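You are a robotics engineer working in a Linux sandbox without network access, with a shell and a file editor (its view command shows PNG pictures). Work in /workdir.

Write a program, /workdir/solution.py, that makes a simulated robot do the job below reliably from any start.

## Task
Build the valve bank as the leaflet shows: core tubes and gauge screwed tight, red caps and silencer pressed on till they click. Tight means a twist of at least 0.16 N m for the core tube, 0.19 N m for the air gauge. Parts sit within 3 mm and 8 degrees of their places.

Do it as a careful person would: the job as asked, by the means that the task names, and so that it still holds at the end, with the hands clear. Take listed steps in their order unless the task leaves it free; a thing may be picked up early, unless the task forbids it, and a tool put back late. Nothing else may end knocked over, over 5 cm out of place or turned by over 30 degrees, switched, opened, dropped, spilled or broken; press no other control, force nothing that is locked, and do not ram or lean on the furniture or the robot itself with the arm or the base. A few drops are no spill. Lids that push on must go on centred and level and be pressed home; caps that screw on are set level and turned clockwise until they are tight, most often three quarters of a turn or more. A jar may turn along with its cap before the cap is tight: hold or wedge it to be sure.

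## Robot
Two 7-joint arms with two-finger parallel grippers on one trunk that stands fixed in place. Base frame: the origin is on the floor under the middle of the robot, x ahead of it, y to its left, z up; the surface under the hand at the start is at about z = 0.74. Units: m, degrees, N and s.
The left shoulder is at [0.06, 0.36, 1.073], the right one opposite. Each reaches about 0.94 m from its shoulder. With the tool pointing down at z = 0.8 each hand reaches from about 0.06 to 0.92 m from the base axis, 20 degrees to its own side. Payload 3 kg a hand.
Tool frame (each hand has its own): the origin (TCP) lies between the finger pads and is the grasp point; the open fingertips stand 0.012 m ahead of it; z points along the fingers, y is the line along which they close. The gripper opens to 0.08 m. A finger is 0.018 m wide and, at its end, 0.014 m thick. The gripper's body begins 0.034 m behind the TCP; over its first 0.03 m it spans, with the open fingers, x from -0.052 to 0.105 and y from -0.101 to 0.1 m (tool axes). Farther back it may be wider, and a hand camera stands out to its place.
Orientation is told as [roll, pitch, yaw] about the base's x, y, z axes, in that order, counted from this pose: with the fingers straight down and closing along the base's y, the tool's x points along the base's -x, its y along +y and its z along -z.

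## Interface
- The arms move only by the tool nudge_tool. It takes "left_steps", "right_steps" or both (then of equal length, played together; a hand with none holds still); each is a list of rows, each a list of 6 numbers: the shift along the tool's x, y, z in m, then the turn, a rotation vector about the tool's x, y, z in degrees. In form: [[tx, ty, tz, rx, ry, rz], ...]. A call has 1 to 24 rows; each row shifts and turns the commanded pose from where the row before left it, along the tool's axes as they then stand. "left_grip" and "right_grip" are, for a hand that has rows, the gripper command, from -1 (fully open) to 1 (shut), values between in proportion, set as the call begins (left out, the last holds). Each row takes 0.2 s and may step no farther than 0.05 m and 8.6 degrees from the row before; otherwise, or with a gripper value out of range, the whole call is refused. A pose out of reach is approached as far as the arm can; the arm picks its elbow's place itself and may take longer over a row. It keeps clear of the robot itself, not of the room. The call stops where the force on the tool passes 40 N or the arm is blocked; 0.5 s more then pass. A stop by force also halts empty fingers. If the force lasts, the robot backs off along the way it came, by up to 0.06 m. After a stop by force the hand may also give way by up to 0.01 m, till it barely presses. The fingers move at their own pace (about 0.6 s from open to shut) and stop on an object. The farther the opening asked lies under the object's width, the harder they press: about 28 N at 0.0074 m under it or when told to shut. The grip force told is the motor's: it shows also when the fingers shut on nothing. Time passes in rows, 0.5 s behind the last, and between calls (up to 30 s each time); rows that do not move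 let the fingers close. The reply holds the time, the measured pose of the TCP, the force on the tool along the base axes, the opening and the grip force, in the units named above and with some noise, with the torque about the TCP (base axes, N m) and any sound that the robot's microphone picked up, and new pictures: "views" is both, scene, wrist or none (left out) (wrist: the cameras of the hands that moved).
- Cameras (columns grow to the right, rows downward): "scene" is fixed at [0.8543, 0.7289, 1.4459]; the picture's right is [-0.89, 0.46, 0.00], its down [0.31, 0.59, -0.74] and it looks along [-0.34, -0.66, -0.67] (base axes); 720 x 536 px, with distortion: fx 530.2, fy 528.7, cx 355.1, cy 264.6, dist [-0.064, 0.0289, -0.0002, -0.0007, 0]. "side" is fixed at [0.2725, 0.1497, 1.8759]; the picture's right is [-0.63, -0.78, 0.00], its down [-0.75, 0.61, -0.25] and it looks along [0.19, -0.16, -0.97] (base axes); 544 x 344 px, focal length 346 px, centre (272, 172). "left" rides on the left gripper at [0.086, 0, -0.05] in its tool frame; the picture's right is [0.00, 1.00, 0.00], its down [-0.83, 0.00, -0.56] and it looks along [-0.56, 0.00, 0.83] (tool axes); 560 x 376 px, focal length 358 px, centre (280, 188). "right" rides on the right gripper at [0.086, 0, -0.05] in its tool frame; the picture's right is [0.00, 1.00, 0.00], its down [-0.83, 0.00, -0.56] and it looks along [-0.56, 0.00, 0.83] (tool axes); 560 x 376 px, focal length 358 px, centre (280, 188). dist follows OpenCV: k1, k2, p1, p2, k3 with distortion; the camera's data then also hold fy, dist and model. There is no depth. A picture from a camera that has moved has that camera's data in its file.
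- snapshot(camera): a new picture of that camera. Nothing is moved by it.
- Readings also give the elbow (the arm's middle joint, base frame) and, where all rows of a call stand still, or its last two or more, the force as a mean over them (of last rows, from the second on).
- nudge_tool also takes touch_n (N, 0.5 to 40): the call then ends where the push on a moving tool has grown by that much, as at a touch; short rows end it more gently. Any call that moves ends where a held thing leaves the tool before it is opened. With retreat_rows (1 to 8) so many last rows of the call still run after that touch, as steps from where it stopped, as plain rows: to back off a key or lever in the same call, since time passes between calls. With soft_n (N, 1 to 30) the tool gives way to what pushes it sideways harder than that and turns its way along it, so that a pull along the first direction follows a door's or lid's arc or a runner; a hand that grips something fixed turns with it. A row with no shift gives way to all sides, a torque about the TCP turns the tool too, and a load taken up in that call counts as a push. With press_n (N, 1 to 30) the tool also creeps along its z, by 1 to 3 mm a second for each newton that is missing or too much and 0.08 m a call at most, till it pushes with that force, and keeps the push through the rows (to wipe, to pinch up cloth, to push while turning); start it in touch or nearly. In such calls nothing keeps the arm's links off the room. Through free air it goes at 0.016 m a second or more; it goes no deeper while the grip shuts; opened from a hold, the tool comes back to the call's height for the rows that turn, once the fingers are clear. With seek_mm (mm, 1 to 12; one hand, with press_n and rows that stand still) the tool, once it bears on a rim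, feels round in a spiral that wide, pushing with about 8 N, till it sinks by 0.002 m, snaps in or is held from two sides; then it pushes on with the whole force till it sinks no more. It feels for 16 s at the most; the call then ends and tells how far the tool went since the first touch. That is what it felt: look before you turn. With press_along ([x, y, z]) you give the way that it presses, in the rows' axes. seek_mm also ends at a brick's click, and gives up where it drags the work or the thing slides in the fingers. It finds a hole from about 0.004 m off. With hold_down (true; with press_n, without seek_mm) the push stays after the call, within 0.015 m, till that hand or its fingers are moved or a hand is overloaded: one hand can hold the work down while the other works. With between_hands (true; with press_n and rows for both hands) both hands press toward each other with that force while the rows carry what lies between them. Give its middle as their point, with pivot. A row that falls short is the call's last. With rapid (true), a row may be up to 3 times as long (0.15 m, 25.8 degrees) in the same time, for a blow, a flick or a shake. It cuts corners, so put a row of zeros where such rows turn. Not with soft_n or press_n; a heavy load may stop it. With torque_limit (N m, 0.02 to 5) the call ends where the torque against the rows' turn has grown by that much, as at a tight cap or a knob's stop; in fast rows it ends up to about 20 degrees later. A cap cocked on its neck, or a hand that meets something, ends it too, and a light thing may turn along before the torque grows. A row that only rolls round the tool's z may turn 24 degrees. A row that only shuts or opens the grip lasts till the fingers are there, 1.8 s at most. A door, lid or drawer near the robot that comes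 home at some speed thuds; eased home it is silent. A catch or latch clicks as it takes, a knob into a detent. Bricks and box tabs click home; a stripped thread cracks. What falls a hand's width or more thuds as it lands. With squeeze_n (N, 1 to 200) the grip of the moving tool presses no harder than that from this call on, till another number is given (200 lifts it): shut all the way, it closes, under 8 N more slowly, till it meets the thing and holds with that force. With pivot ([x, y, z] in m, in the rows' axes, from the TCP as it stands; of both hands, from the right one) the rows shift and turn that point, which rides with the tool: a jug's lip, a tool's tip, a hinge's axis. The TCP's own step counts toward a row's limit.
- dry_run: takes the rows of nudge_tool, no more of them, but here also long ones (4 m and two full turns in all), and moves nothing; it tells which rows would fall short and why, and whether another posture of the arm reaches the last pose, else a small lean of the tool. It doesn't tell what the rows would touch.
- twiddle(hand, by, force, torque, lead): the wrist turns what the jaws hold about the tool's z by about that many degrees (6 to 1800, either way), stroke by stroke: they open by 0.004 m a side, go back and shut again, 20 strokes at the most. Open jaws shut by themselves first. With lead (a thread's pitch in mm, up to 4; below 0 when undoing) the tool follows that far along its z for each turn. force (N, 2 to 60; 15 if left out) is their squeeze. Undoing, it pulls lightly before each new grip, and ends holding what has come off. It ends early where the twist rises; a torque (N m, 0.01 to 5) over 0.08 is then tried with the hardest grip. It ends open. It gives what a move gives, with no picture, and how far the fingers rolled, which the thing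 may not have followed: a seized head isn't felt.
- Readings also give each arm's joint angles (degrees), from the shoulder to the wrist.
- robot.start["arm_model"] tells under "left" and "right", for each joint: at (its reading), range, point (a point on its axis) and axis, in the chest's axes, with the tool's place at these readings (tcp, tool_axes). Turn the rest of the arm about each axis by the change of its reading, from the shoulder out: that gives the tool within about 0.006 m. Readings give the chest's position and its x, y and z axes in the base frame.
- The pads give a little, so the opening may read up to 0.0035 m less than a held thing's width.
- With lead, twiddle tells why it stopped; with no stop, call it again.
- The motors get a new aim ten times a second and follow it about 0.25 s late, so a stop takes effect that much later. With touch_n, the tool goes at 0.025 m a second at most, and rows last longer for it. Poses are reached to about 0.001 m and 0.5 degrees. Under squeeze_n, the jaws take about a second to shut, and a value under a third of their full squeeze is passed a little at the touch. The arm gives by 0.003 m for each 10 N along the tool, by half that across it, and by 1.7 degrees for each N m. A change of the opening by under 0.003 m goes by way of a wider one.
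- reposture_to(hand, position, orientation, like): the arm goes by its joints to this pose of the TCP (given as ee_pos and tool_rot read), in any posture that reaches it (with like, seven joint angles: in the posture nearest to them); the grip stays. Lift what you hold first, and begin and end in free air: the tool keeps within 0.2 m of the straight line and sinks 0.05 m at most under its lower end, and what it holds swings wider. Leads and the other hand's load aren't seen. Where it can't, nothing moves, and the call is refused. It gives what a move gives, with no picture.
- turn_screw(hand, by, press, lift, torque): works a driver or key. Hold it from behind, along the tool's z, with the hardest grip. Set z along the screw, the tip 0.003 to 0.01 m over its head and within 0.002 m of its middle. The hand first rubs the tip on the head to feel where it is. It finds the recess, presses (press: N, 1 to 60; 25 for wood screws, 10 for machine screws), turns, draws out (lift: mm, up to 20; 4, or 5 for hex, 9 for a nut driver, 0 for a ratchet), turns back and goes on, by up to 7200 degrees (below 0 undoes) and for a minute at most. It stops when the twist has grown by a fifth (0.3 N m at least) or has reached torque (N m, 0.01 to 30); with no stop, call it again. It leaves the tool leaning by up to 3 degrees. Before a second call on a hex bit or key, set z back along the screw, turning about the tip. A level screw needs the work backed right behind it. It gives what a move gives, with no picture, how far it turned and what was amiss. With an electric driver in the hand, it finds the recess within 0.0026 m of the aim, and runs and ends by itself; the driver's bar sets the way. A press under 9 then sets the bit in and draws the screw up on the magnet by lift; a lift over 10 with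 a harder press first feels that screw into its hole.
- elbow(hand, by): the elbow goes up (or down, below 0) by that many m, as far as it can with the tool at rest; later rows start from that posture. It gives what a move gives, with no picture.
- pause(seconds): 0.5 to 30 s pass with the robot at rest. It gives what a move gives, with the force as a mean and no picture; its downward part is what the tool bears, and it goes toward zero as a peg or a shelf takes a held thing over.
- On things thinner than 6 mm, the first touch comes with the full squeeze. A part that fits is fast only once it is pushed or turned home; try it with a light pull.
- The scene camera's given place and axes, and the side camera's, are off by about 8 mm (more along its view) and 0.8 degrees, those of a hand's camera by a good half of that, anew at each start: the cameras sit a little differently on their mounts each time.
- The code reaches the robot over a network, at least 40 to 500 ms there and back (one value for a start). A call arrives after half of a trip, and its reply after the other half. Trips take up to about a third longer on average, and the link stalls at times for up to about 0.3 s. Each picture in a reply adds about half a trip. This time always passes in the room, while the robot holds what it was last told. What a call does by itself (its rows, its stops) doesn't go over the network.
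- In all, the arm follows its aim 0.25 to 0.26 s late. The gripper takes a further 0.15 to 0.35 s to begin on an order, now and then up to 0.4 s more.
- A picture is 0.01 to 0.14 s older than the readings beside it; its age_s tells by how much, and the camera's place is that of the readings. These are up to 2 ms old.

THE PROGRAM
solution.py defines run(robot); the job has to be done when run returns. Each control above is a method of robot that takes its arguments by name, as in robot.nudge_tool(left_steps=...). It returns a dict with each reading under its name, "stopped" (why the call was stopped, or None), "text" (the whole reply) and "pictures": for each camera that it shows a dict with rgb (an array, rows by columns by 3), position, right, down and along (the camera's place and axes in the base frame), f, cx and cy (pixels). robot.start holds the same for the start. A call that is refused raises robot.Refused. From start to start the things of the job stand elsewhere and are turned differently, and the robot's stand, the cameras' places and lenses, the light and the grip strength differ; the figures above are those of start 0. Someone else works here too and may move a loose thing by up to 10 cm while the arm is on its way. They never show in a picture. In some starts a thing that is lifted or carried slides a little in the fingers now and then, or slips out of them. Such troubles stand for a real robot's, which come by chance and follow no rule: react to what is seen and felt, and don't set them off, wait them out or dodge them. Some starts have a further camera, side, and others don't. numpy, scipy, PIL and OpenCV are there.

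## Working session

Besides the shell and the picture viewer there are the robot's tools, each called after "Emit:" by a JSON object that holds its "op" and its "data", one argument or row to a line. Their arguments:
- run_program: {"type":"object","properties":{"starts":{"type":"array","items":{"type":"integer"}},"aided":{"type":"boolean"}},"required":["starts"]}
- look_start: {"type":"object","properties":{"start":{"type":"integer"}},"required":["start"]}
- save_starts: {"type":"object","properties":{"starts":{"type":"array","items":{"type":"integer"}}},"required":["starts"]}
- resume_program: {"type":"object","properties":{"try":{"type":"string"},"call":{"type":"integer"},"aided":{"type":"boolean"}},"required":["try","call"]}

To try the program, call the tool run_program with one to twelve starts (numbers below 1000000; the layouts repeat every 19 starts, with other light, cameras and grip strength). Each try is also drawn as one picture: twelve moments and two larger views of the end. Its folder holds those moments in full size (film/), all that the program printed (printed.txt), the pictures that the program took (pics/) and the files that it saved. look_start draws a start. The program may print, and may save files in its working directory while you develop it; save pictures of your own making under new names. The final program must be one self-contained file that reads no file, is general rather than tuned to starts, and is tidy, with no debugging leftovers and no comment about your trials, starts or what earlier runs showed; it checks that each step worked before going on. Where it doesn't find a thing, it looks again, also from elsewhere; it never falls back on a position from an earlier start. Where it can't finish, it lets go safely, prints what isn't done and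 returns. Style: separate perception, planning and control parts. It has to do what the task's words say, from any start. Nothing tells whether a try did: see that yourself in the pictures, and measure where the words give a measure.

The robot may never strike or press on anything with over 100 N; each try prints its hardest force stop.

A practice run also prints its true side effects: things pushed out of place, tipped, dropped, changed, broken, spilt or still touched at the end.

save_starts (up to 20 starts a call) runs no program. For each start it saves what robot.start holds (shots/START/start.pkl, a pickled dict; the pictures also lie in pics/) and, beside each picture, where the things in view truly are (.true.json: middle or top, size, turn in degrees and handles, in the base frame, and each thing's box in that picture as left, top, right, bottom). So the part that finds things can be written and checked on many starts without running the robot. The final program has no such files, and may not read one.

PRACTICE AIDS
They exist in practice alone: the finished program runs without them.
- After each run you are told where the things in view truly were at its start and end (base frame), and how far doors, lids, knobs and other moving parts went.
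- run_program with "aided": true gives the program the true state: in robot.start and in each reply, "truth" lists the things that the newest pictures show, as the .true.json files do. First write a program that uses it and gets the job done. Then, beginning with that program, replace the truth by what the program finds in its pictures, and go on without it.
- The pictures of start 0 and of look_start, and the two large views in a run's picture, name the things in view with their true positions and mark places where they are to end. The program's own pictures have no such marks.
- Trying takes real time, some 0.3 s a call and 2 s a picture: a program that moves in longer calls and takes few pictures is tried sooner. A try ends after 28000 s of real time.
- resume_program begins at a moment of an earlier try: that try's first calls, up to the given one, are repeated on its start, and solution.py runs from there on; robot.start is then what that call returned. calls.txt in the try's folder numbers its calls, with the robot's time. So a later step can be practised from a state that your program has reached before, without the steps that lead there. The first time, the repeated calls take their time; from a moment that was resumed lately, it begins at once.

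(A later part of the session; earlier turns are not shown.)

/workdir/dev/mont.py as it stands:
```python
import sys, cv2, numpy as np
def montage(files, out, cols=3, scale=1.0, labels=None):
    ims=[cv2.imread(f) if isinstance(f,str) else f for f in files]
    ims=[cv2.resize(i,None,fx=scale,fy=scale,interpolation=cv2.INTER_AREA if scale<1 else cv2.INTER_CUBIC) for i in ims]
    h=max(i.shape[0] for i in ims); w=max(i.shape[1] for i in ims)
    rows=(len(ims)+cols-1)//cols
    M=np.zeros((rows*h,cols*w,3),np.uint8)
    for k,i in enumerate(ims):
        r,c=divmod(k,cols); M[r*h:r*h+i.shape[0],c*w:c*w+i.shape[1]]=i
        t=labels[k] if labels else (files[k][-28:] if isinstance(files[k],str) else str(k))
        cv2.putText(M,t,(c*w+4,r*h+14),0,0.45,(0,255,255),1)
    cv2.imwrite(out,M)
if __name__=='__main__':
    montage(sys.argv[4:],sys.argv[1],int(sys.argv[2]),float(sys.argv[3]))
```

```bash
cd /workdir; cat dev/lib.py dev/data.py dev/t4.py dev/p1.py dev/xlib.py; ls runs | tail -30
```

```text
import sys,glob; sys.path.insert(0,'/workdir/dev')
from data import *
for _f in sorted(glob.glob('/workdir/src/[1-4]*.py')): exec(compile(open(_f).read(),_f,'exec'))
def views_of(D):
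    cal={'left':Calibration(),'right':Calibration()}; V=[]
    for d in D['data']:
        h=d['hand']; v=View(d['pic'],d['read'][h+'_ee_pos'],d['read'][h+'_finger_gap'],cal[h]); v.tag=d['tag']; v.hand=h; v.truth=d['truth']; V.append(v)
    return V,cal
def prepared(f):
    D=loadrun(f); V,cal=views_of(D)
    M=find_manifold([v for v in V if v.tag=='survey'])
    M,err=calibrate([v for v in V if v.tag!='close'],M)
    return D,V,cal,M,err
def bgr(v): return np.ascontiguousarray(np.clip(v.rgb,0,255).astype(np.uint8)[...,::-1])
import os,pickle
def cached(f):
    D=loadrun(f); V,cal=views_of(D); c=f.replace('data.pkl','cal.pkl')
    if os.path.exists(c):
        M,m=pickle.load(open(c,'rb'))
        for h in cal: cal[h].mount=m[h]
    else:
        M,err=calibrate([v for v in V if v.tag!='close'],find_manifold([v for v in V if v.tag=='survey']))
        pickle.dump((M,{h:cal[h].mount for h in cal}),open(c,'wb'))
    return D,V,cal,M
SH={'valve plunger':'PLUNGER','core tube':'TUBE','valve coil':'COIL','coil cap':'CAP','air gauge':'GAUGE','exhaust silencer':'SILENCER'}
def true_thing(t):
    c=np.array(t['centre']); R=np.eye(3); 
    if t['name']=='valve coil':
        R=turn(z=t['yaw']+90); c=c-R[:,0]*0.0225
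    return Thing(globals()[SH[t['name']]],pose([c[0],c[1],t['foot_top_z'][0]],R))
def draw(im,v,th,col=(0,255,255),s=1,o=(0,0),others=()):
    S=Sighting(th,v,others)
    if len(S.lines):
        for u in (v.project(S.lines,th.pose)[0]+0.5-o)*s-0.5: cv2.circle(im,tuple(np.round(u*16).astype(int).tolist()),10,col,-1,cv2.LINE_AA,4)
def crop(v,th,size=110,s=3,col=(255,0,255)):
    c=v.project(th.middle[None])[0][0]; o=np.clip(np.round(c-size/2).astype(int),0,[560-size,376-size])
    im=cv2.resize(bgr(v)[o[1]:o[1]+size,o[0]:o[0]+size],None,fx=s,fy=s,interpolation=cv2.INTER_CUBIC); draw(im,v,th,col,s,o); return im
XY=np.eye(6)[[0,1]]; XYA=np.eye(6)[[0,1,5]]
import pickle,cv2,numpy as np,glob,sys
sys.path.insert(0,'/workdir/dev')
from mont import montage
from scipy.spatial.transform import Rotation as Rot
def loadrun(f):
    D=pickle.load(open(f,'rb'))
    for d in D['data']:
        d['pic']['rgb']=cv2.imdecode(np.frombuffer(d['pic'].pop('png'),np.uint8),1)[...,::-1].copy()
    return D
RUNS=sorted(glob.glob('/workdir/runs/009_start*/data.pkl'))
exec(open('/workdir/dev/lib.py').read())
import time
NAME={'valve plunger':'plunger','core tube':'core tube','valve coil':'coil','coil cap':'cap','air gauge':'gauge','exhaust silencer':'silencer'}
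fails=[]
def DEBUG(colour,spot,part):
    if not part or part.score<=LIKELY: fails.append((colour,spot[:2].round(2).tolist(),part and round(float(part.score),2)))
def tilt(p): return round(angle_between(p.pose[:3,2],UP))
if __name__=='__main__':
  for k in map(int,sys.argv[1:]):
    f=RUNS[k]; D,V,cal,M=cached(f); W=[v for v in V if v.tag!='close']; t=time.time(); fails.clear()
    sc=Scene(M,[v for v in W if v.tag=='survey']); t1=time.time()-t; sc.discover(W)
    for kd in STEPS:
        if sc.lacks(kd): t2=time.time(); sc.comb(kd,kd.rests[0],W); print('comb',kd.name,round(time.time()-t2))
    print(f[-20:-9],round(t1,1),round(time.time()-t,1),'far',round(sc.far_edge,3),[(apply(inverse(M),b.pose[:3,3])[:2].round(3).tolist(),round(wrap(heading(b.pose[:,0]))),round(float(b.score),2)) for b in sc.leaflets+sc.blocks])
    truth=list(V[0].truth); out={}
    for p in sc.loose:
        m=[t for t in truth if NAME[t['name']]==p.kind.name and flat_distance(t['centre'],p.middle)<0.01]
        if m: truth.remove(m[0]); out.setdefault(p.kind.name,[]).append('%.2f/%.1f'%(p.score,flat_distance(m[0]['centre'],p.middle)*1000)+('t%d'%tilt(p) if tilt(p) else ''))
        else: out.setdefault(p.kind.name,[]).append('?%.2f@%s t%d'%(p.score,p.middle.round(3),tilt(p)))
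    print('  ',out['plunger'],[x for k in out if k!='plunger' for x in out[k] if '?0' in x or 't' in x[3:] and x[0]!='?']); print('   missed',[(t['name'],t['centre']) for t in truth]); print('   fails',len(fails),fails[:14])
    pickle.dump([(p.kind.name,p.pose) for p in sc.loose],open(f.replace('data.pkl','found.pkl'),'wb'))
exec(open('/workdir/dev/lib.py').read())
import time
KN={k.name:k for k in STEPS}; KN['gauge']=GAUGES
def scene_of(k):
    f=RUNS[k]; c=f.replace('data.pkl','scene.pkl')
    if not os.path.exists(c):
        D,V,cal,M=cached(f); sc=Scene(M,[v for v in V if v.tag=='survey']); pickle.dump((M,sc.inland,sc.far_edge,sc.heights,[t.pose for t in sc.leaflets],[t.pose for t in sc.blocks]),open(c,'wb'))
    M,inl,far,hs,L,B=pickle.load(open(c,'rb')); sc=Scene.__new__(Scene); sc.manifold=Thing(MANIFOLD,M); sc.inland,sc.far_edge,sc.heights=inl,far,hs
    sc.leaflets=[Thing(LEAFLET,p) for p in L]; sc.blocks=[Thing(BLOCK,p) for p in B]; sc.fitted=[]
    sc.loose=[Thing(KN[n].shape,P,KN[n],1) for n,P in pickle.load(open(f.replace('data','found'),'rb'))]
    return sc
def ypr(T):
    R=T[:3,:3]@FINGERS_DOWN; y,p,r=Rotation.from_matrix(R).as_euler('ZYX',degrees=True); return '%.3f %.3f %.3f y%d p%d'%(*T[:3,3],round(y),round(p))
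def simulate(sc,verbose=False):
    t0=time.time(); at={h:h.parked for h in HANDS}; n=0
    for kind in STEPS:
        for i in range(12):
            if not sc.seats(kind): break
            t=time.time(); m=next(next_moves(sc,kind),None); dt=time.time()-t
            if m is None: print('  STUCK',kind.name,[p.middle.round(3) for p in sc.parts(kind)],round(dt)); return
            ob=Obstacles(sc); r1=ob.route(m.hand,at[m.hand],backed(m.pick,HOVER),m.opening); sc.loose.remove(m.part)
            load=Thing(m.part.shape,inverse(m.pick)@m.part.pose,m.part.kind)
            r2=Obstacles(sc).route(m.hand,m.pick,shifted(m.place,(0.02+(kind.mouth-kind.home)*m.seated)*UP),m.width,load); at[m.hand]=backed(m.place,HOVER); n+=1
            if verbose or not m.seated or m.cost>5 or dt>4 or m.width>0.05 or m.opening-m.width<0.012 or not r1 or not r2: print('  ',m.part.kind.name,rest_of(m.part),m.hand.name,ypr(m.pick),m.opening,'->',ypr(m.place),m.release,m.seated,'c%.1f t%.1f'%(m.cost,dt),r1 and (len(r1),round(r1[0][2,3],2)),r2 and (len(r2),round(r2[0][2,3],2)))
            if m.seated: sc.fitted.append(Thing(kind.shape,m.result,kind))
            else: sc.loose.append(settled(sc,Thing(m.part.shape,m.result,m.part.kind,1)))
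    print('  moves',n,'time',round(time.time()-t0))
def settled(sc,part):
    up=np.array(part.kind.rests[rest_of(part)],float); now=part.pose[2,:3]
    if part.kind.round: up=turn(z=heading(now))@up
    return replace(part,pose=sc.resting(part.kind,swing(part.pose[:3,:3]@up,UP)@part.pose[:3,:3],part.middle[None])[0])
if __name__=='__main__':
    for k in map(int,sys.argv[1:]): print(RUNS[k][-16:-9]); simulate(scene_of(k))


import pickle
DATA=[]
_look=Arm.look
def look(self,tag=''):
    v=_look(self); r=self.rig.reply; p=dict(r['pictures'][self.name]); p['png']=cv2.imencode('.png',p.pop('rgb')[...,::-1])[1].tobytes()
    DATA.append(dict(tag=tag,hand=self.name,pic=p,read={k:x for k,x in r.items() if k not in('pictures','truth')},truth=r.get('truth')))
    return v
Arm.look=look
def save(): pickle.dump(dict(data=DATA),open('data.pkl','wb'))
def show(a,tag=''):
    l=a.rig.reply; h=a.name
    extra=[x[:150] for x in l['text'].split('\n') if not x.startswith(('left_','right_','chest','time_s')) and 'allow a turn' not in x]
    return f"{tag} t={l['time_s']:.0f} p={l[h+'_ee_pos']} r={l[h+'_tool_rot']} F={l[h+'_ft_force']} T={l[h+'_ft_torque']} gap={l[h+'_finger_gap']} gf={l[h+'_grip_force']} ".replace(', ',' ')+' '.join(extra)
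LOG=open('log.txt','w')
def log(*a): print(*a,file=LOG,flush=True)
def tool(x,y,z,yaw=0,pitch=0,roll=0): return pose([x,y,z],attitude(yaw,pitch,roll))
def near(rig,name,xy):
    L=[t for t in rig.reply['truth'] if t['name']==name]
    return min(L,key=lambda t:flat_distance(t['centre'],xy)) if L else None
def quick_cal(rig,arms):
    for a in rig.arms: a.move(tool(0.33,0.52*a.hand.side,1.05))
    V=[]; M=None
    for a in arms:
        s=a.hand.side
        a.move(tool(0.48,0,1.0)); V.append(a.look('survey')); M=find_manifold(V); C=M[:2,3]
        for yaw,z,off in((0,0.93,0),(-90,0.90,0),(-160,0.92,0),(50,0.91,0.02),(0,0.86,0.06)):
            a.move(tool(C[0],C[1]+off*s,z,yaw*s)); V.append(a.look('cal'))
        a.move(tool(0.5,0.3*s,0.95)); a.move(tool(0.33,0.52*s,1.05))
    return calibrate(V,M)[0]
def roll(deg,per=24,lead=0.0):
    n=int(np.ceil(abs(deg)/per)); return [[0,0,lead*deg/n/360,0,0,deg/n]]*n
002_start0
003_start0
004_start0
005_start0
006_start0
007_start0
008_start0
008_start13
008_start17
009_start19
009_start21
009_start24
009_start27
009_start29
009_start32
009_start34
009_start36
009_start37
010_start19
010_start37
```

```bash
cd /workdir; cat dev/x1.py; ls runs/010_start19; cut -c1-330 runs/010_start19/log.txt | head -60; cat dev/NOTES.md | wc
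```

```text
def shape_test(rig):
    a=rig.arms[0]; rig.arms[1].move(tool(0.33,-0.52,1.05))
    a.move(tool(0.37,0.50,0.95,0),opening=0.02)
    for yaw,p,r,z in((0,0,0,0.76),(0,0,15,0.77),(0,0,30,0.79),(-90,25,0,0.77),(-90,35,0,0.79),(-90,50,0,0.815),(-90,65,0,0.84),(90,-40,0,0.77),(90,-55,0,0.78),(90,-65,0,0.79),(90,-75,0,0.80),(90,-85,0,0.82)):
        a.move(tool(0.37,0.50,0.88,yaw,p,r)); a.move(tool(0.37,0.50,z,yaw,p,r),rest=1)
        a.move(tool(0.37,0.50,0.74,yaw,p,r),stride=0.003,touch_n=3); log(show(a,f'{yaw} {p} {r}'))
        a.move(tool(0.37,0.50,0.88,yaw,p,r))
    a.move(tool(0.40,0.45,0.95))
def tube_in(rig,M,a,xy,S):
    a.move(tool(*xy,0.92),opening=0.045); a.move(tool(*xy,0.84)); v=a.look('close'); t=near(rig,'core tube',xy)
    th=refine(Thing(TUBE,pose([*t['centre'][:2],0.74])),[v],[],np.eye(6)[:2]); xy=th.pose[:2,3]; log('tube',xy,t['centre'])
    a.move(tool(*xy,0.778),stride=0.015); a.settle(tool(*xy,0.774),tries=2); a.grip(SHUT); log(show(a,'grip'))
    a.move(tool(*xy,0.89)); a.move(tool(*S,0.89,70)); a.move(tool(*S,0.852,70)); a.settle(tool(*S,0.8435,70)); log(show(a,'over'))
    a.move(tool(*S,0.808,70),stride=0.003,touch_n=6); log(show(a,'ins'))
    if a.pose[2,3]>0.8155: a.nudge([STILL]*4,press_n=8,seek_mm=3); a.goal=a.pose; log(show(a,'seek'))
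    for i in range(5):
        stop=a.nudge(roll(270,24,0.001),torque_limit=0.12); log(show(a,'turn'),near(rig,'core tube',S))
        a.grip(0.028); a.goal=a.pose; a.move(tool(*S,a.pose[2,3],70))
        if stop: break
        a.grip(SHUT)
def state(rig,a,S,tag):
    t=near(rig,'core tube',S); log(show(a,tag),'YAW',t['yaw'],t['foot_top_z'])
def torque_test(rig,xy,strong):
    a=rig.arms[0]; M=quick_cal(rig,[a]); S=apply(M,[0,0.09,0])[:2]
    tube_in(rig,M,a,xy,S); a.look(); state(rig,a,S,'start')
    a.grip(SHUT)
    for i in range(9):
        a.nudge(roll(3,1.5)); state(rig,a,S,'step')
        T=[]
        for k in range(2): rig.call('pause',seconds=0.5); T.append(a.reading('ft_torque')[2])
        log('   ',T)
    a.grip(0.028); a.look(); state(rig,a,S,'open')
    for per in (6,20):
        a.grip(SHUT); a.nudge(roll(40,per)); state(rig,a,S,'slip%d'%per); a.grip(0.028); a.look(); state(rig,a,S,'open')
    a.goal=a.pose; a.move(tool(*S,a.pose[2,3],70))
    rig.call('twiddle',hand='left',by=60,force=30,torque=0.2,lead=1.0); state(rig,a,S,'twiddle'); a.look(); state(rig,a,S,'open')
    a.goal=a.pose; a.move(tool(*S,0.81,0),opening=0.045); a.settle(tool(*S,0.805,0))
    a.move(tool(*S,0.789,0),stride=0.002,touch_n=3); state(rig,a,S,'palm')
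    a.move(shifted(a.goal,0.0005*UP)); a.grip(SHUT); a.look(); rig.robot.snapshot(camera='scene'); state(rig,a,S,'nut')
    for i in range(8):
        a.nudge(roll(3,1.5)); state(rig,a,S,'nutstep')
    a.grip(0.045); a.look(); state(rig,a,S,'open'); a.goal=a.pose; a.move(shifted(a.goal,0.08*UP))
def run(robot):
    rig=Rig(robot); x=[t for t in robot.start['truth'] if t['name']=='valve plunger'][0]['centre']
    if abs(x[0]-0.451)<0.002: shape_test(rig); torque_test(rig,(0.672,0.436),1)
    else: torque_test(rig,(0.398,0.02),0)
    save()
calls.txt
data.pkl
film.png
log.txt
printed.txt
solution.py
0 0 0 t=9 p=[0.3696 0.4992 0.7522] r=[0.0 0.0 -0.1] F=[0.1 0.0 0.9] T=[0.01 -0.02 -0.01] gap=0.0204 gf=0.1 stopped in row 4 (left hand): the force on the tool changed by as much as was asked; the commanded pose now lies on the row's line, as far along as th
0 0 15 t=16 p=[0.3702 0.5001 0.7581] r=[14.8 0.0 0.2] F=[-1.0 -0.3 1.0] T=[0.05 -0.03 -0.03] gap=0.0204 gf=0.1 stopped in row 7 (left hand): the force on the tool changed by as much as was asked; the commanded pose now lies on the row's line, as far along as th
0 0 30 t=23 p=[0.3698 0.4995 0.7631] r=[30.4 0.0 -0.1] F=[0.2 0.5 0.5] T=[0.04 0.0 0.02] gap=0.0204 gf=0.2 stopped in row 11 (left hand): the force on the tool changed by as much as was asked; the commanded pose now lies on the row's line, as far along as t
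-90 25 0 t=31 p=[0.3705 0.5006 0.7547] r=[0.2 24.8 -89.9] F=[0.3 -0.6 1.5] T=[0.0 0.01 0.02] gap=0.0204 gf=0.3 stopped in row 7 (left hand): the force on the tool changed by as much as was asked; the commanded pose now lies on the row's line, as far along as th
-90 35 0 t=38 p=[0.3701 0.4994 0.7552] r=[-0.3 35.0 -90.3] F=[0.4 -0.3 0.5] T=[0.04 0.05 -0.01] gap=0.0203 gf=0.1 stops so far: 1, the hardest at 40 N stopped in row 14 (left hand): the force on the tool passed its limit at 40 N (the readings are from after the stop); the commanded pose is now the me
-90 50 0 t=47 p=[0.3698 0.4998 0.7549] r=[-0.2 50.1 -90.1] F=[0.0 0.6 -0.1] T=[-0.03 0.0 -0.01] gap=0.0204 gf=0.1 stops so far: 1, the hardest at 40 N stopped in row 22 (left hand): the force on the tool changed by as much as was asked; the commanded pose now lies on the row's line, as far along as t
-90 65 0 t=56 p=[0.3696 0.4982 0.7676] r=[0.5 64.4 -89.4] F=[-0.3 0.0 1.0] T=[-0.05 0.0 0.02] gap=0.0204 gf=0.2 stops so far: 1, the hardest at 40 N stopped in row 2 (left hand): the force on the tool changed by as much as was asked; the commanded pose now lies on the row's line, as far along as th
90 -40 0 t=68 p=[0.3695 0.4999 0.8752] r=[22.2 -38.8 57.3] F=[-0.5 0.1 -0.1] T=[0.0 -0.02 0.03] gap=0.0204 gf=0.1 left hand out of reach, approached as far as the arm can: row 7 (row 7: the arm would meet the robot's body; short by 0.003 m and 1.0 degrees) stops so far: 1, the hardest at 40 N
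90 -55 0 t=73 p=[0.3695 0.4999 0.8752] r=[22.2 -38.8 57.3] F=[0.4 0.4 -0.8] T=[-0.01 -0.01 0.0] gap=0.0204 gf=0.2 left hand out of reach, approached as far as the arm can: row 2 (row 2: the arm would meet the robot's body; short by 0.003 m and 1.0 degrees) stops so far: 1, the hardest at 40 N
90 -65 0 t=78 p=[0.3695 0.4999 0.8752] r=[22.2 -38.8 57.3] F=[-0.7 0.0 -0.7] T=[-0.03 -0.01 0.01] gap=0.0204 gf=0.0 left hand out of reach, approached as far as the arm can: row 5 (row 5: the arm would meet the robot's body; short by 0.003 m and 1.0 degrees) stops so far: 1, the hardest at 40 N
90 -75 0 t=82 p=[0.3695 0.4999 0.8752] r=[22.2 -38.8 57.3] F=[-0.3 0.4 -0.9] T=[-0.04 0.01 -0.01] gap=0.0204 gf=0.1 left hand out of reach, approached as far as the arm can: row 2 (row 2: the arm would meet the robot's body; short by 0.003 m and 1.0 degrees) stops so far: 1, the hardest at 40 N
90 -85 0 t=86 p=[0.3695 0.4999 0.8752] r=[22.2 -38.8 57.3] F=[-0.2 0.4 -0.4] T=[-0.01 0.0 0.0] gap=0.0204 gf=0.0 left hand out of reach, approached as far as the arm can: row 5 (row 5: the arm would meet the robot's body; short by 0.003 m and 1.0 degrees) stops so far: 1, the hardest at 40 N
tube [0.6718 0.4358] [0.672, 0.436, 0.767]
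grip t=133 p=[0.6719 0.4361 0.7735] r=[0.0 -0.1 -0.1] F=[0.1 -0.2 -0.1] T=[0.0 0.0 0.0] gap=0.0163 gf=43.9 stops so far: 1, the hardest at 40 N
over t=138 p=[0.5683 0.0704 0.8433] r=[-0.2 0.0 69.8] F=[0.3 0.5 -1.5] T=[0.01 -0.03 0.0] gap=0.0163 gf=44.3 stops so far: 1, the hardest at 40 N
ins t=141 p=[0.568 0.0703 0.8127] r=[0.0 0.0 69.8] F=[-0.9 0.1 -0.7] T=[0.05 0.12 -0.02] gap=0.0163 gf=44.0 stops so far: 1, the hardest at 40 N stopped in row 12 (left hand): the force on the tool changed by as much as was asked; the commanded pose now lies on the row's line, as far along as t
turn t=144 p=[0.5678 0.0702 0.8119] r=[-0.1 0.2 160.8] F=[-0.3 -0.8 0.7] T=[0.0 -0.02 -0.03] gap=0.0163 gf=44.0 stops so far: 1, the hardest at 40 N {'name': 'core tube', 'centre': [0.568, 0.07, 0.806], 'size': [0.03, 0.03, 0.054], 'yaw': 108.0, 'tilt': 0, 'foot_top_z': [0.778, 0.833]}
turn t=158 p=[0.568 0.0702 0.8111] r=[-0.1 -0.1 159.6] F=[0.7 0.3 2.3] T=[0.01 -0.02 -0.01] gap=0.0166 gf=43.9 stops so far: 1, the hardest at 40 N {'name': 'core tube', 'centre': [0.568, 0.07, 0.805], 'size': [0.03, 0.03, 0.054], 'yaw': -162.0, 'tilt': 0, 'foot_top_z': [0.778, 0.832]}
turn t=172 p=[0.5677 0.0702 0.8096] r=[-0.1 0.0 159.8] F=[-4.2 -1.1 -0.5] T=[-0.06 0.01 -0.06] gap=0.0165 gf=43.4 stops so far: 1, the hardest at 40 N {'name': 'core tube', 'centre': [0.568, 0.07, 0.804], 'size': [0.03, 0.03, 0.054], 'yaw': -73.0, 'tilt': 0, 'foot_top_z': [0.777, 0.831]}
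turn t=185 p=[0.5685 0.0704 0.809] r=[0.0 0.1 171.9] F=[1.4 -2.9 0.8] T=[-0.05 0.03 -0.04] gap=0.0164 gf=44.1 stops so far: 1, the hardest at 40 N stopped in row 12 (left hand): the torque grew by the amount asked; the commanded pose is now the measured one {'name': 'core tube', 'centre': [0.568, 0.07, 0.803], 'size': [0.03, 0.0
start t=196 p=[0.5676 0.0703 0.809] r=[0.1 -0.2 69.9] F=[0.8 -0.1 1.1] T=[0.0 -0.04 -0.06] gap=0.0282 gf=0.0 stops so far: 1, the hardest at 40 N YAW 34.0 [0.776, 0.831]
step t=198 p=[0.5678 0.0703 0.809] r=[0.1 -0.2 67.2] F=[0.4 -1.0 0.4] T=[-0.02 0.01 0.16] gap=0.0164 gf=44.3 stops so far: 1, the hardest at 40 N YAW 32.0 [0.776, 0.831]
    [np.float64(0.19), np.float64(0.12)]
step t=201 p=[0.5678 0.0703 0.809] r=[0.1 -0.2 64.5] F=[-0.1 0.5 -0.6] T=[0.03 0.0 0.21] gap=0.0164 gf=43.8 stops so far: 1, the hardest at 40 N YAW 29.0 [0.776, 0.831]
    [np.float64(0.13), np.float64(0.18)]
step t=204 p=[0.5678 0.0703 0.809] r=[0.1 -0.2 61.4] F=[-0.5 0.8 0.4] T=[0.03 0.04 0.25] gap=0.0164 gf=43.9 stops so far: 1, the hardest at 40 N YAW 26.0 [0.776, 0.831]
    [np.float64(0.2), np.float64(0.15)]
step t=207 p=[0.5679 0.0704 0.809] r=[0.1 -0.2 58.5] F=[-0.5 0.6 0.3] T=[-0.02 -0.01 0.25] gap=0.0164 gf=43.5 stops so far: 1, the hardest at 40 N YAW 24.0 [0.776, 0.831]
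    [np.float64(0.2), np.float64(0.18)]
step t=210 p=[0.568 0.0705 0.809] r=[0.0 -0.3 55.4] F=[0.4 -1.5 -0.6] T=[0.06 -0.04 0.23] gap=0.0164 gf=44.1 stops so far: 1, the hardest at 40 N YAW 23.0 [0.776, 0.831]
    [np.float64(0.2), np.float64(0.17)]
step t=213 p=[0.5681 0.0706 0.809] r=[0.0 -0.3 52.5] F=[-0.5 -0.3 0.6] T=[-0.03 -0.03 0.27] gap=0.0165 gf=44.1 stops so far: 1, the hardest at 40 N YAW 22.0 [0.776, 0.831]
    [np.float64(0.21), np.float64(0.19)]
step t=216 p=[0.5681 0.0705 0.809] r=[0.0 -0.3 49.6] F=[-0.2 0.1 -0.3] T=[0.03 -0.02 0.19] gap=0.0167 gf=44.2 stops so far: 1, the hardest at 40 N YAW 21.0 [0.776, 0.831]
    [np.float64(0.17), np.float64(0.18)]
step t=219 p=[0.5684 0.0707 0.8089] r=[0.0 -0.3 46.7] F=[1.9 0.8 -0.7] T=[0.0 -0.02 0.26] gap=0.0167 gf=43.9 stops so far: 1, the hardest at 40 N YAW 21.0 [0.776, 0.831]
    [np.float64(0.16), np.float64(0.15)]
step t=222 p=[0.5681 0.0704 0.8089] r=[0.0 -0.3 43.4] F=[-0.5 -0.8 0.1] T=[0.02 -0.03 0.17] gap=0.0165 gf=43.8 stops so far: 1, the hardest at 40 N YAW 21.0 [0.776, 0.831]
    [np.float64(0.11), np.float64(0.09)]
open t=227 p=[0.5681 0.0704 0.8089] r=[0.0 -0.3 42.8] F=[-0.1 0.9 0.1] T=[0.01 -0.01 0.0] gap=0.0286 gf=0.0 stops so far: 1, the hardest at 40 N YAW 21.0 [0.776, 0.831]
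slip6 t=230 p=[0.5683 0.0703 0.8089] r=[0.0 -0.2 3.3] F=[3.0 -0.3 0.0] T=[0.03 0.04 0.19] gap=0.0164 gf=43.9 stops so far: 1, the hardest at 40 N YAW 17.0 [0.776, 0.831]
open t=232 p=[0.5681 0.0704 0.8087] r=[0.0 -0.2 3.2] F=[0.3 0.2 0.1] T=[-0.02 -0.04 0.02] gap=0.0282 gf=0.1 stops so far: 1, the hardest at 40 N YAW 17.0 [0.776, 0.831]
slip20 t=234 p=[0.5679 0.0705 0.8088] r=[0.0 -0.3 -36.7] F=[-1.0 0.5 0.1] T=[-0.03 0.06 0.07] gap=0.0165 gf=43.8 stops so far: 1, the hardest at 40 N YAW 17.0 [0.776, 0.831]
open t=236 p=[0.5679 0.0704 0.8088] r=[0.1 0.0 -36.9] F=[-0.1 -0.7 -0.4] T=[-0.01 0.0 0.02] gap=0.0284 gf=0.1 stops so far: 1, the hardest at 40 N YAW 17.0 [0.776, 0.831]
twiddle t=252 p=[0.5678 0.0701 0.8085] r=[0.1 0.0 63.7] F=[-0.2 -0.2 0.4] T=[0.0 0.01 0.04] gap=0.0275 gf=0.2 stops so far: 1, the hardest at 40 N fingers rolled: 2.0 strokes: 2 stopped: the twist at the wrist rose to the torque asked for YAW 17.0 [0.776, 0.831]
open t=252 p=[0.5679 0.0701 0.8085] r=[0.1 0.0 63.7] F=[-0.7 0.3 -0.4] T=[-0.01 0.01 0.01] gap=0.0275 gf=0.2 stops so far: 1, the hardest at 40 N YAW 17.0 [0.776, 0.831]
palm t=261 p=[0.5674 0.0706 0.7965] r=[0.0 0.1 -0.1] F=[-0.1 -0.4 0.5] T=[0.01 0.0 0.02] gap=0.0455 gf=0.1 stops so far: 1, the hardest at 40 N stopped in row 7 (left hand): the force on the tool changed by as much as was asked; the commanded pose now lies on the row's line, as far along as th YAW 17.0 [0.776, 0.831]
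nut t=264 p=[0.5671 0.0703 0.7971] r=[0.0 0.1 -0.1] F=[-0.6 -1.2 0.4] T=[0.02 0.04 0.02] gap=0.0284 gf=43.8 stops so far: 1, the hardest at 40 N YAW 17.0 [0.776, 0.831]
nutstep t=265 p=[0.5668 0.0702 0.7971] r=[-0.1 0.0 -1.6] F=[0.5 -3.5 -0.8] T=[0.0 -0.03 0.61] gap=0.0284 gf=44.1 stops so far: 1, the hardest at 40 N YAW 17.0 [0.776, 0.831]
nutstep t=266 p=[0.5674 0.0702 0.7972] r=[0.0 0.0 -5.1] F=[0.2 -1.6 -0.1] T=[0.01 0.01 0.56] gap=0.0287 gf=44.7 stops so far: 1, the hardest at 40 N YAW 17.0 [0.776, 0.831]
nutstep t=267 p=[0.5674 0.0702 0.7972] r=[0.0 0.0 -7.9] F=[1.1 -3.9 0.9] T=[0.05 0.01 0.46] gap=0.0288 gf=43.7 stops so far: 1, the hardest at 40 N YAW 17.0 [0.776, 0.831]
nutstep t=268 p=[0.5672 0.0703 0.7971] r=[0.0 0.0 -11.2] F=[-2.2 -1.4 0.5] T=[-0.02 0.05 0.35] gap=0.0287 gf=44.1 stops so far: 1, the hardest at 40 N YAW 17.0 [0.776, 0.831]
nutstep t=269 p=[0.5679 0.0703 0.7971] r=[0.0 -0.1 -14.5] F=[-1.2 -1.1 -0.7] T=[-0.01 -0.01 0.26] gap=0.0287 gf=44.6 stops so far: 1, the hardest at 40 N YAW 17.0 [0.776, 0.831]
nutstep t=270 p=[0.5679 0.0703 0.7971] r=[0.0 -0.2 -17.4] F=[2.5 -2.8 -0.1] T=[0.02 0.01 0.23] gap=0.0288 gf=44.0 stops so far: 1, the hardest at 40 N YAW 17.0 [0.776, 0.831]
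nutstep t=271 p=[0.5675 0.0704 0.7971] r=[0.0 -0.3 -20.7] F=[0.6 0.0 -0.2] T=[0.03 0.03 0.15] gap=0.0285 gf=43.9 stops so far: 1, the hardest at 40 N YAW 17.0 [0.776, 0.831]
nutstep t=272 p=[0.5676 0.0705 0.7971] r=[0.0 -0.3 -23.8] F=[-1.0 0.1 0.0] T=[-0.01 0.0 0.05] gap=0.0285 gf=44.3 stops so far: 1, the hardest at 40 N YAW 17.0 [0.776, 0.831]
open t=274 p=[0.5676 0.0704 0.7971] r=[0.0 -0.3 -23.8] F=[0.0 0.4 0.4] T=[0.0 -0.02 0.0] gap=0.0453 gf=0.1 stops so far: 1, the hardest at 40 N YAW 17.0 [0.776, 0.831]
      8     178    1107
```

```bash
cd /workdir; (timeout 560 python dev/t4.py 0 1 2 3 4 > view/t4a.txt 2>&1 &  timeout 560 python dev/t4.py 5 6 7 8 > view/t4b.txt 2>&1; wait); cut -c1-260 view/t4a.txt view/t4b.txt
```

```text
009_start19 4.6 28.1 far 1.044 [([0.241, 0.053], -9, 0.8), ([-0.035, 0.32], 0, 1.03), ([-0.035, -0.32], 0, 1.06)]
   ['0.71/0.9', '0.84/0.6', '0.60/0.3', '0.52/0.8'] ['?0.72@[0.663 0.29  0.762] t0']
   missed []
   fails 0 []
009_start21 3.2 28.7 far 1.044 [([0.224, 0.045], -10, 0.82), ([-0.035, 0.32], 0, 1.02), ([-0.035, -0.32], 0, 1.04)]
   ['0.66/0.3', '0.67/0.5', '0.78/0.5', '0.78/1.7'] ['?0.82@[0.679 0.151 0.762] t0']
   missed []
   fails 0 []
009_start24 3.0 41.1 far 1.042 [([0.229, -0.066], -10, 0.75), ([-0.035, 0.32], 0, 0.98), ([-0.035, -0.32], 0, 1.07)]
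   ['0.53/0.9', '0.74/0.8', '0.62/1.0', '0.60/0.4'] ['?0.78@[0.726 0.186 0.762] t0']
   missed []
   fails 0 []
009_start27 3.7 48.9 far 1.042 [([0.221, 0.005], 5, 0.74), ([-0.035, 0.32], -1, 1.06), ([-0.035, -0.32], 0, 1.08)]
   ['0.77/0.3', '0.86/0.4', '0.79/1.1', '0.47/1.1'] ['?0.76@[0.724 0.216 0.762] t0']
   missed []
   fails 0 []
009_start29 4.0 47.0 far 1.122 [([0.239, 0.103], 1, 0.91), ([-0.035, 0.32], 0, 1.09), ([-0.16, -0.225], 1, 1.06)]
   ['0.74/0.6', '0.78/0.4', '0.56/0.6', '0.56/0.8'] ['?0.90@[ 0.453 -0.111  0.76 ] t90', '?0.76@[0.687 0.492 0.762] t0']
   missed []
   fails 0 []
009_start32 4.7 41.6 far 1.092 [([0.218, -0.068], 0, 0.9), ([-0.035, 0.321], 0, 1.07), ([-0.035, -0.32], 0, 1.09)]
   ['0.66/0.5', '0.53/1.7t90', '0.75/0.9', '0.63/1.4'] ['?0.72@[0.836 0.486 0.762] t0']
   missed []
   fails 0 []
009_start34 2.8 25.7 far 1.042 [([0.232, 0.061], 8, 0.88), ([-0.035, 0.32], 0, 1.07), ([-0.034, -0.32], 0, 1.03)]
   ['0.70/0.9', '0.68/0.7', '0.72/0.3', '0.65/0.3'] ['?0.94@[ 0.636 -0.43   0.759] t0', '?0.72@[0.679 0.076 0.762] t0']
   missed []
   fails 0 []
comb plunger 11
009_start36 2.9 72.5 far 1.126 [([0.249, -0.051], 6, 0.86), ([-0.035, 0.32], 0, 1.01), ([-0.035, -0.32], 0, 1.04)]
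   ['0.73/0.4', '0.56/0.8', '0.58/0.8'] ['?0.65@[0.771 0.36  0.762] t0']
   missed [('valve plunger', [0.566, -0.286, 0.759])]
   fails 0 []
009_start37 3.6 82.1 far 1.042 [([0.242, 0.056], 5, 0.75), ([-0.008, -0.323], -1, 1.06), ([-0.035, 0.32], 0, 1.1)]
   ['0.65/0.4', '0.55/0.2', '0.64/0.6', '0.60/2.0'] ['0.52/1.8t180', '?0.75@[0.668 0.104 0.762] t0']
   missed []
   fails 0 []
```

View /workdir/start0/pics/000_scene.png

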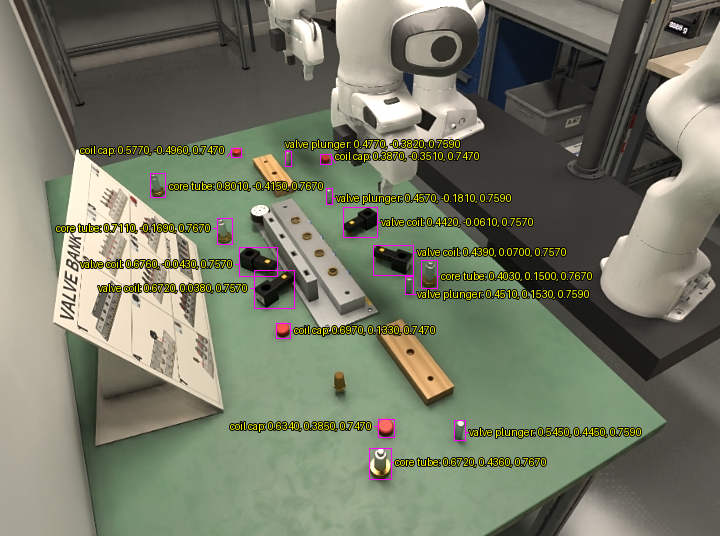

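```bash
cd /workdir; ls runs/009_start36 runs/008_start0; cut -c1-260 runs/008_start0/printed.txt | head -70; cat dev/c1.py | head -60
```

```text
runs/008_start0:
calls.txt
film.png
printed.txt
solution.py

runs/009_start36:
cal.pkl
calls.txt
data.pkl
film.png
found.pkl
printed.txt
scene.pkl
solution.py
  at core tube [0.672, 0.436, 0.767] -53.0 0 [0.74, 0.794]
6 aligned0 t=8 p=[0.6714 0.4361 0.7743] r=[0.0 0.0 0.0] F=[0.0 0.1 1.1] T=[0.02 0.01 0.02] gap=0.05 gf=0.1
7 grip t=10 p=[0.6714 0.4361 0.7742] r=[0.0 0.0 0.0] F=[0.4 0.5 0.2] T=[0.02 0.01 0.06] gap=0.0169 gf=28.2
  at core tube [0.672, 0.436, 0.767] -53.0 0 [0.74, 0.795]
8 up t=12 p=[0.6705 0.4371 0.8791] r=[0.0 0.0 0.0] F=[0.3 0.6 -0.7] T=[0.0 0.01 0.03] gap=0.0169 gf=28.2
  at core tube [0.671, 0.437, 0.872] -53.0 0 [0.845, 0.9]
13 aligned2 t=19 p=[0.5683 0.0712 0.8456] r=[0.2 0.0 70.1] F=[-0.6 -0.3 -0.4] T=[-0.02 0.0 -0.03] gap=0.0169 gf=28.0
14 ins t=22 p=[0.57 0.0718 0.8162] r=[0.1 0.0 70.1] F=[0.1 0.6 -0.2] T=[0.02 0.01 -0.01] gap=0.0169 gf=28.4 stopped in row 13 (left hand): the force on the tool changed by as much as was asked; the commanded pose now lies on the row's line, as far along as the
15 seek t=30 p=[0.568 0.07 0.8136] r=[0.0 -0.4 69.8] F=[-0.3 0.1 1.2] T=[0.0 -0.04 0.0] gap=0.0169 gf=28.0 the left tool went since the first touch: [-0.0016, -0.002, -0.0027] stopped in row 4 (left hand): it sank and bears again, or is held from two sides; th
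16 turn t=33 p=[0.568 0.0703 0.8129] r=[-0.2 -0.1 129.6] F=[-0.8 -0.1 2.5] T=[-0.01 0.06 -0.05] gap=0.0169 gf=28.0
20 turn t=43 p=[0.5679 0.0703 0.812] r=[-0.2 0.0 129.8] F=[-0.4 0.7 3.1] T=[-0.01 -0.01 -0.05] gap=0.0169 gf=28.1
24 turn t=53 p=[0.5676 0.0706 0.8099] r=[-0.2 0.1 129.9] F=[0.3 -1.2 1.9] T=[-0.03 0.06 0.0] gap=0.0166 gf=28.5
28 turn t=61 p=[0.5678 0.0705 0.809] r=[0.1 0.3 -100.2] F=[-1.3 -2.2 0.1] T=[-0.09 -0.01 0.14] gap=0.0164 gf=28.2 stopped in row 9 (left hand): the torque grew by the amount asked; the commanded pose is now the measured one
  at core tube [0.568, 0.07, 0.803] 37.0 0 [0.776, 0.831]
32 lim0.12 t=68 p=[0.5677 0.0701 0.8092] r=[0.0 -0.2 68.1] F=[-0.6 0.9 1.0] T=[0.02 0.04 -0.1] gap=0.0162 gf=28.3 stopped in row 3 (left hand): the torque grew by the amount asked; the commanded pose is now the measured one
  at core tube [0.568, 0.07, 0.803] 33.0 0 [0.776, 0.831]
35 lim0.16 t=72 p=[0.5677 0.0699 0.8092] r=[0.0 -0.2 66.6] F=[-0.5 -0.5 0.3] T=[0.02 0.01 -0.09] gap=0.0165 gf=28.1 stopped in row 3 (left hand): the torque grew by the amount asked; the commanded pose is now the measured one
  at core tube [0.568, 0.07, 0.803] 33.0 0 [0.776, 0.831]
38 lim0.20 t=80 p=[0.5684 0.0706 0.8093] r=[0.0 -0.1 44.7] F=[1.1 0.2 -1.0] T=[0.0 0.04 -0.03] gap=0.0163 gf=28.1 stopped in row 12 (left hand): the torque grew by the amount asked; the commanded pose is now the measured one
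  at core tube [0.568, 0.07, 0.803] 30.0 0 [0.776, 0.831]
41 lim0.24 t=85 p=[0.5687 0.0708 0.8093] r=[0.0 -0.1 38.1] F=[0.4 0.9 -0.6] T=[-0.01 0.01 -0.06] gap=0.0167 gf=27.9 stopped in row 4 (left hand): the torque grew by the amount asked; the commanded pose is now the measured one
  at core tube [0.568, 0.07, 0.803] 27.0 0 [0.776, 0.831]
44 lim0.28 t=92 p=[0.5687 0.0704 0.8093] r=[0.0 -0.1 14.5] F=[-0.5 -0.4 0.5] T=[0.0 0.02 0.07] gap=0.0163 gf=27.9
  at core tube [0.568, 0.07, 0.803] 24.0 0 [0.776, 0.831]
46 twiddle t=106 p=[0.5688 0.0703 0.8093] r=[0.0 -0.1 6.6] F=[-0.1 0.0 -0.3] T=[0.01 -0.03 0.0] gap=0.0273 gf=0.0 fingers rolled: 2.0 strokes: 2 stopped: the twist at the wrist rose to the torque asked for
  at core tube [0.568, 0.07, 0.803] 19.0 0 [0.776, 0.831]
47 twiddle t=114 p=[0.5688 0.0691 0.8093] r=[0.0 0.0 -53.1] F=[0.4 -0.7 0.2] T=[0.0 -0.01 0.03] gap=0.0265 gf=0.1 fingers rolled: 60.0 strokes: 1
  at core tube [0.568, 0.07, 0.803] 17.0 0 [0.776, 0.831]
49 undo.1 t=116 p=[0.5688 0.0691 0.8093] r=[0.0 0.0 -52.8] F=[0.3 -0.1 0.3] T=[0.0 -0.02 0.11] gap=0.0165 gf=27.7 stopped in row 2 (left hand): the torque grew by the amount asked; the commanded pose is now the measured one
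  at core tube [0.568, 0.07, 0.803] 17.0 0 [0.776, 0.831]
  at valve coil [0.439, 0.07, 0.757] -146.0 0 [0.74, 0.774]
57 aligned0 t=127 p=[0.4263 0.0896 0.764] r=[0.0 -0.1 -56.1] F=[-0.2 -0.1 0.2] T=[-0.02 0.05 -0.02] gap=0.0497 gf=0.0
58 grip t=129 p=[0.4263 0.0895 0.7639] r=[0.0 -0.1 -56.1] F=[-0.4 0.4 -1.0] T=[-0.04 0.01 -0.01] gap=0.0298 gf=28.0
  at valve coil [0.439, 0.07, 0.757] -147.0 0 [0.74, 0.774]
59 up t=131 p=[0.4274 0.0896 0.8794] r=[0.0 0.0 -56.1] F=[-0.3 0.3 0.0] T=[-0.01 -0.01 0.01] gap=0.0298 gf=27.4
  at valve coil [0.44, 0.07, 0.872] -146.0 0 [0.855, 0.889]
65 aligned2 t=138 p=[0.5681 0.0704 0.8624] r=[-0.1 -0.1 -0.1] F=[-0.2 0.1 -0.4] T=[0.03 0.04 0.04] gap=0.0298 gf=27.8
66 ins t=140 p=[0.5681 0.0702 0.8453] r=[-0.1 0.0 -0.1] F=[-1.0 0.1 -0.3] T=[-0.01 -0.01 -0.02] gap=0.0298 gf=28.4 stopped in row 8 (left hand): the force on the tool changed by as much as was asked; the commanded pose now lies on the row's line, as far along 
67 seek t=146 p=[0.5669 0.0704 0.8122] r=[0.1 0.0 0.0] F=[0.1 0.5 -0.1] T=[0.01 -0.01 0.02] gap=0.0298 gf=27.9 the left tool went since the first touch: [-0.001, 0.0002, -0.0329] stopped in row 4 (left hand): it sank and bears again, or is held from two sides;
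  at valve coil [0.59, 0.07, 0.805] -90.0 0 [0.788, 0.822]
  at valve coil [0.59, 0.07, 0.805] -90.0 0 [0.788, 0.822]
  at coil cap [0.634, 0.385, 0.747] 8.0 0 [0.74, 0.754]
74 aligned0 t=156 p=[0.6338 0.3843 0.753] r=[0.1 0.0 0.0] F=[1.2 -0.7 0.3] T=[0.01 0.03 0.01] gap=0.0498 gf=0.1
75 grip t=158 p=[0.6341 0.3844 0.7541] r=[0.1 0.0 0.0] F=[0.2 0.3 0.4] T=[0.0 0.02 -0.01] gap=0.0232 gf=28.0
  at coil cap [0.634, 0.384, 0.747] 8.0 0 [0.74, 0.754]
76 up t=160 p=[0.634 0.3848 0.8796] r=[0.1 0.0 0.0] F=[0.3 -0.4 0.5] T=[0.01 0.0 -0.01] gap=0.0232 gf=28.0
  at coil cap [0.634, 0.385, 0.873] 8.0 0 [0.866, 0.88]
82 aligned2 t=167 p=[0.5676 0.0707 0.8469] r=[0.1 0.0 0.0] F=[-0.8 -0.1 -0.3] T=[-0.03 -0.02 0.0] gap=0.0232 gf=27.6
83 ins t=170 p=[0.5684 0.0705 0.8375] r=[0.1 0.0 0.0] F=[0.5 0.0 0.9] T=[0.02 -0.01 0.04] gap=0.0232 gf=28.2 stopped in row 5 (left hand): the force on the tool changed by as much as was asked; the commanded pose now lies on the row's line, as far along as the
84 press t=172 p=[0.5682 0.0702 0.8363] r=[0.1 -0.1 -0.1] F=[-5.9 0.8 13.3] T=[0.0 0.11 -0.03] gap=0.0232 gf=27.6 heard: snap
  at coil cap [0.568, 0.07, 0.83] 9.0 0 [0.823, 0.837]
import cv2
DATA=[]
def keep(g,h,tag):
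    r=g.last; p=dict(r['pictures'][h]); p['png']=cv2.imencode('.png',p['rgb'][...,::-1])[1].tobytes()
    rgb=p.pop('rgb')
    DATA.append(dict(tag=tag,hand=h,pic=p,read={k:v for k,v in r.items() if k not in('pictures','truth')},truth=r.get('truth')))
    return dict(p,rgb=rgb)
def look(g,h,p,R,tag,grip=None):
    g.move(h,p,R,still=2,views='wrist',grip=grip)
    if h not in g.last['pictures']: g.still(h,views='wrist')
    return keep(g,h,tag)
def backp(p,uv,z):
    R=np.c_[p['right'],p['down'],p['along']]; d=R@np.r_[(np.array(uv)-[p['cx']-.5,p['cy']-.5])/p['f'],1]
    o=np.array(p['position']); t=(z-o[2])/d[2]; return o+d*t,t
def collars(p):
    im=cv2.GaussianBlur(p['rgb'].astype(np.float32),(0,0),0.7)+2
    ch=im/im.sum(2,keepdims=True); m=ch[...,1]-np.maximum(ch[...,0],ch[...,2]*0.9)>0.04
    tab=np.median(im[m],axis=0); im=im/tab*[80,122,96]
    y=((im[...,0]>im[...,1]*0.98)&(im[...,2]<0.66*im[...,0])&(im[...,1]>0.65*im[...,0])).astype(np.uint8)
    y=cv2.morphologyEx(y,cv2.MORPH_CLOSE,np.ones((3,3)))
    out=[]
    for c in cv2.findContours(y,cv2.RETR_EXTERNAL,cv2.CHAIN_APPROX_NONE)[0]:
        hl=cv2.convexHull(c); M=cv2.moments(hl)
        if M['m00']<20: continue
        X,t=backp(p,(M['m10']/M['m00'],M['m01']/M['m00']),0.779); w=np.ptp(hl[:,0,0])*t/p['f']
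        if 0.013<w<0.026: out.append(X[:2])
    return out
def manifold(pics):
    best=(0,None)
    for p in pics:
        P=np.array(collars(p))
        for a in P:
            for b in P:
                d=b-a
                if not(0.165<np.linalg.norm(d)<0.195 and d[1]>0.1): continue
                e=sum(np.linalg.norm(P-(a+d*k/3),axis=1).min() for k in(1,2))
                s=1/(e+0.002)
                if e<0.012 and s>best[0]: best=(s,(a+b)/2)
    return best[1]
def run(robot):
    g=Rig(robot); pics=[]
    for h,s in(('right',-1),('left',1)): g.move(h,[0.33,0.52*s,1.05],rot(0),grip=1)
    print('shut',g.last['left_grip_force'],g.last['right_grip_force'])
    print(robot.dry_run(left_steps=[[-0.3,0,0.2,0,0,0],[-0.5,0,0,0,0,0]])) if abs(robot.start['left_ee_pos'][0]-0.52)<0.004 else 0
    C=None; known=[]
    for h,s in(('left',1),('right',-1)):
        for x,y in((0.33,0.47),(0.33,0.15),(0.48,0.0),(0.63,0.15),(0.63,0.47)):
            pics.append(look(g,h,[x,y*s,1.0],rot(0),'survey',grip=-1))
            for t in g.last['truth']:
                if not any(t['name']==k['name'] and np.linalg.norm(np.subtract(t['centre'],k['centre']))<0.004 for k in known): known.append(t)
        g.move(h,[0.33,0.52*s,1.05],rot(0))
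    C=manifold(pics); print('C',C,len(known))
    for h,s in(('left',1),('right',-1)):
        if C is not None:
            for yaw,pitch,z,off in((0,0,0.93,(0,0)),(-90,0,0.90,(0,0)),(-160,0,0.92,(0,0)),(-90,-12,0.95,(0,0.06)),(50,0,0.91,(0,0.02)),(0,20,0.88,(0.02,0.045)),(0,0,0.86,(0,0.06))):
                look(g,h,[C[0]+off[0],C[1]+off[1]*s,z],rot(yaw*s,pitch),'cal')
        g.move(h,[0.55,0.3*s,0.95],rot(0))
        mine=[t for t in known if t['centre'][1]*s>0 and np.hypot(t['centre'][0]-0.06,t['centre'][1]-0.36*s)<0.78]
        rng=np.random.default_rng(int(robot.start['left_ee_pos'][0]*1e4))
        for t in sorted(mine,key=lambda t:t['centre'][0]):
```

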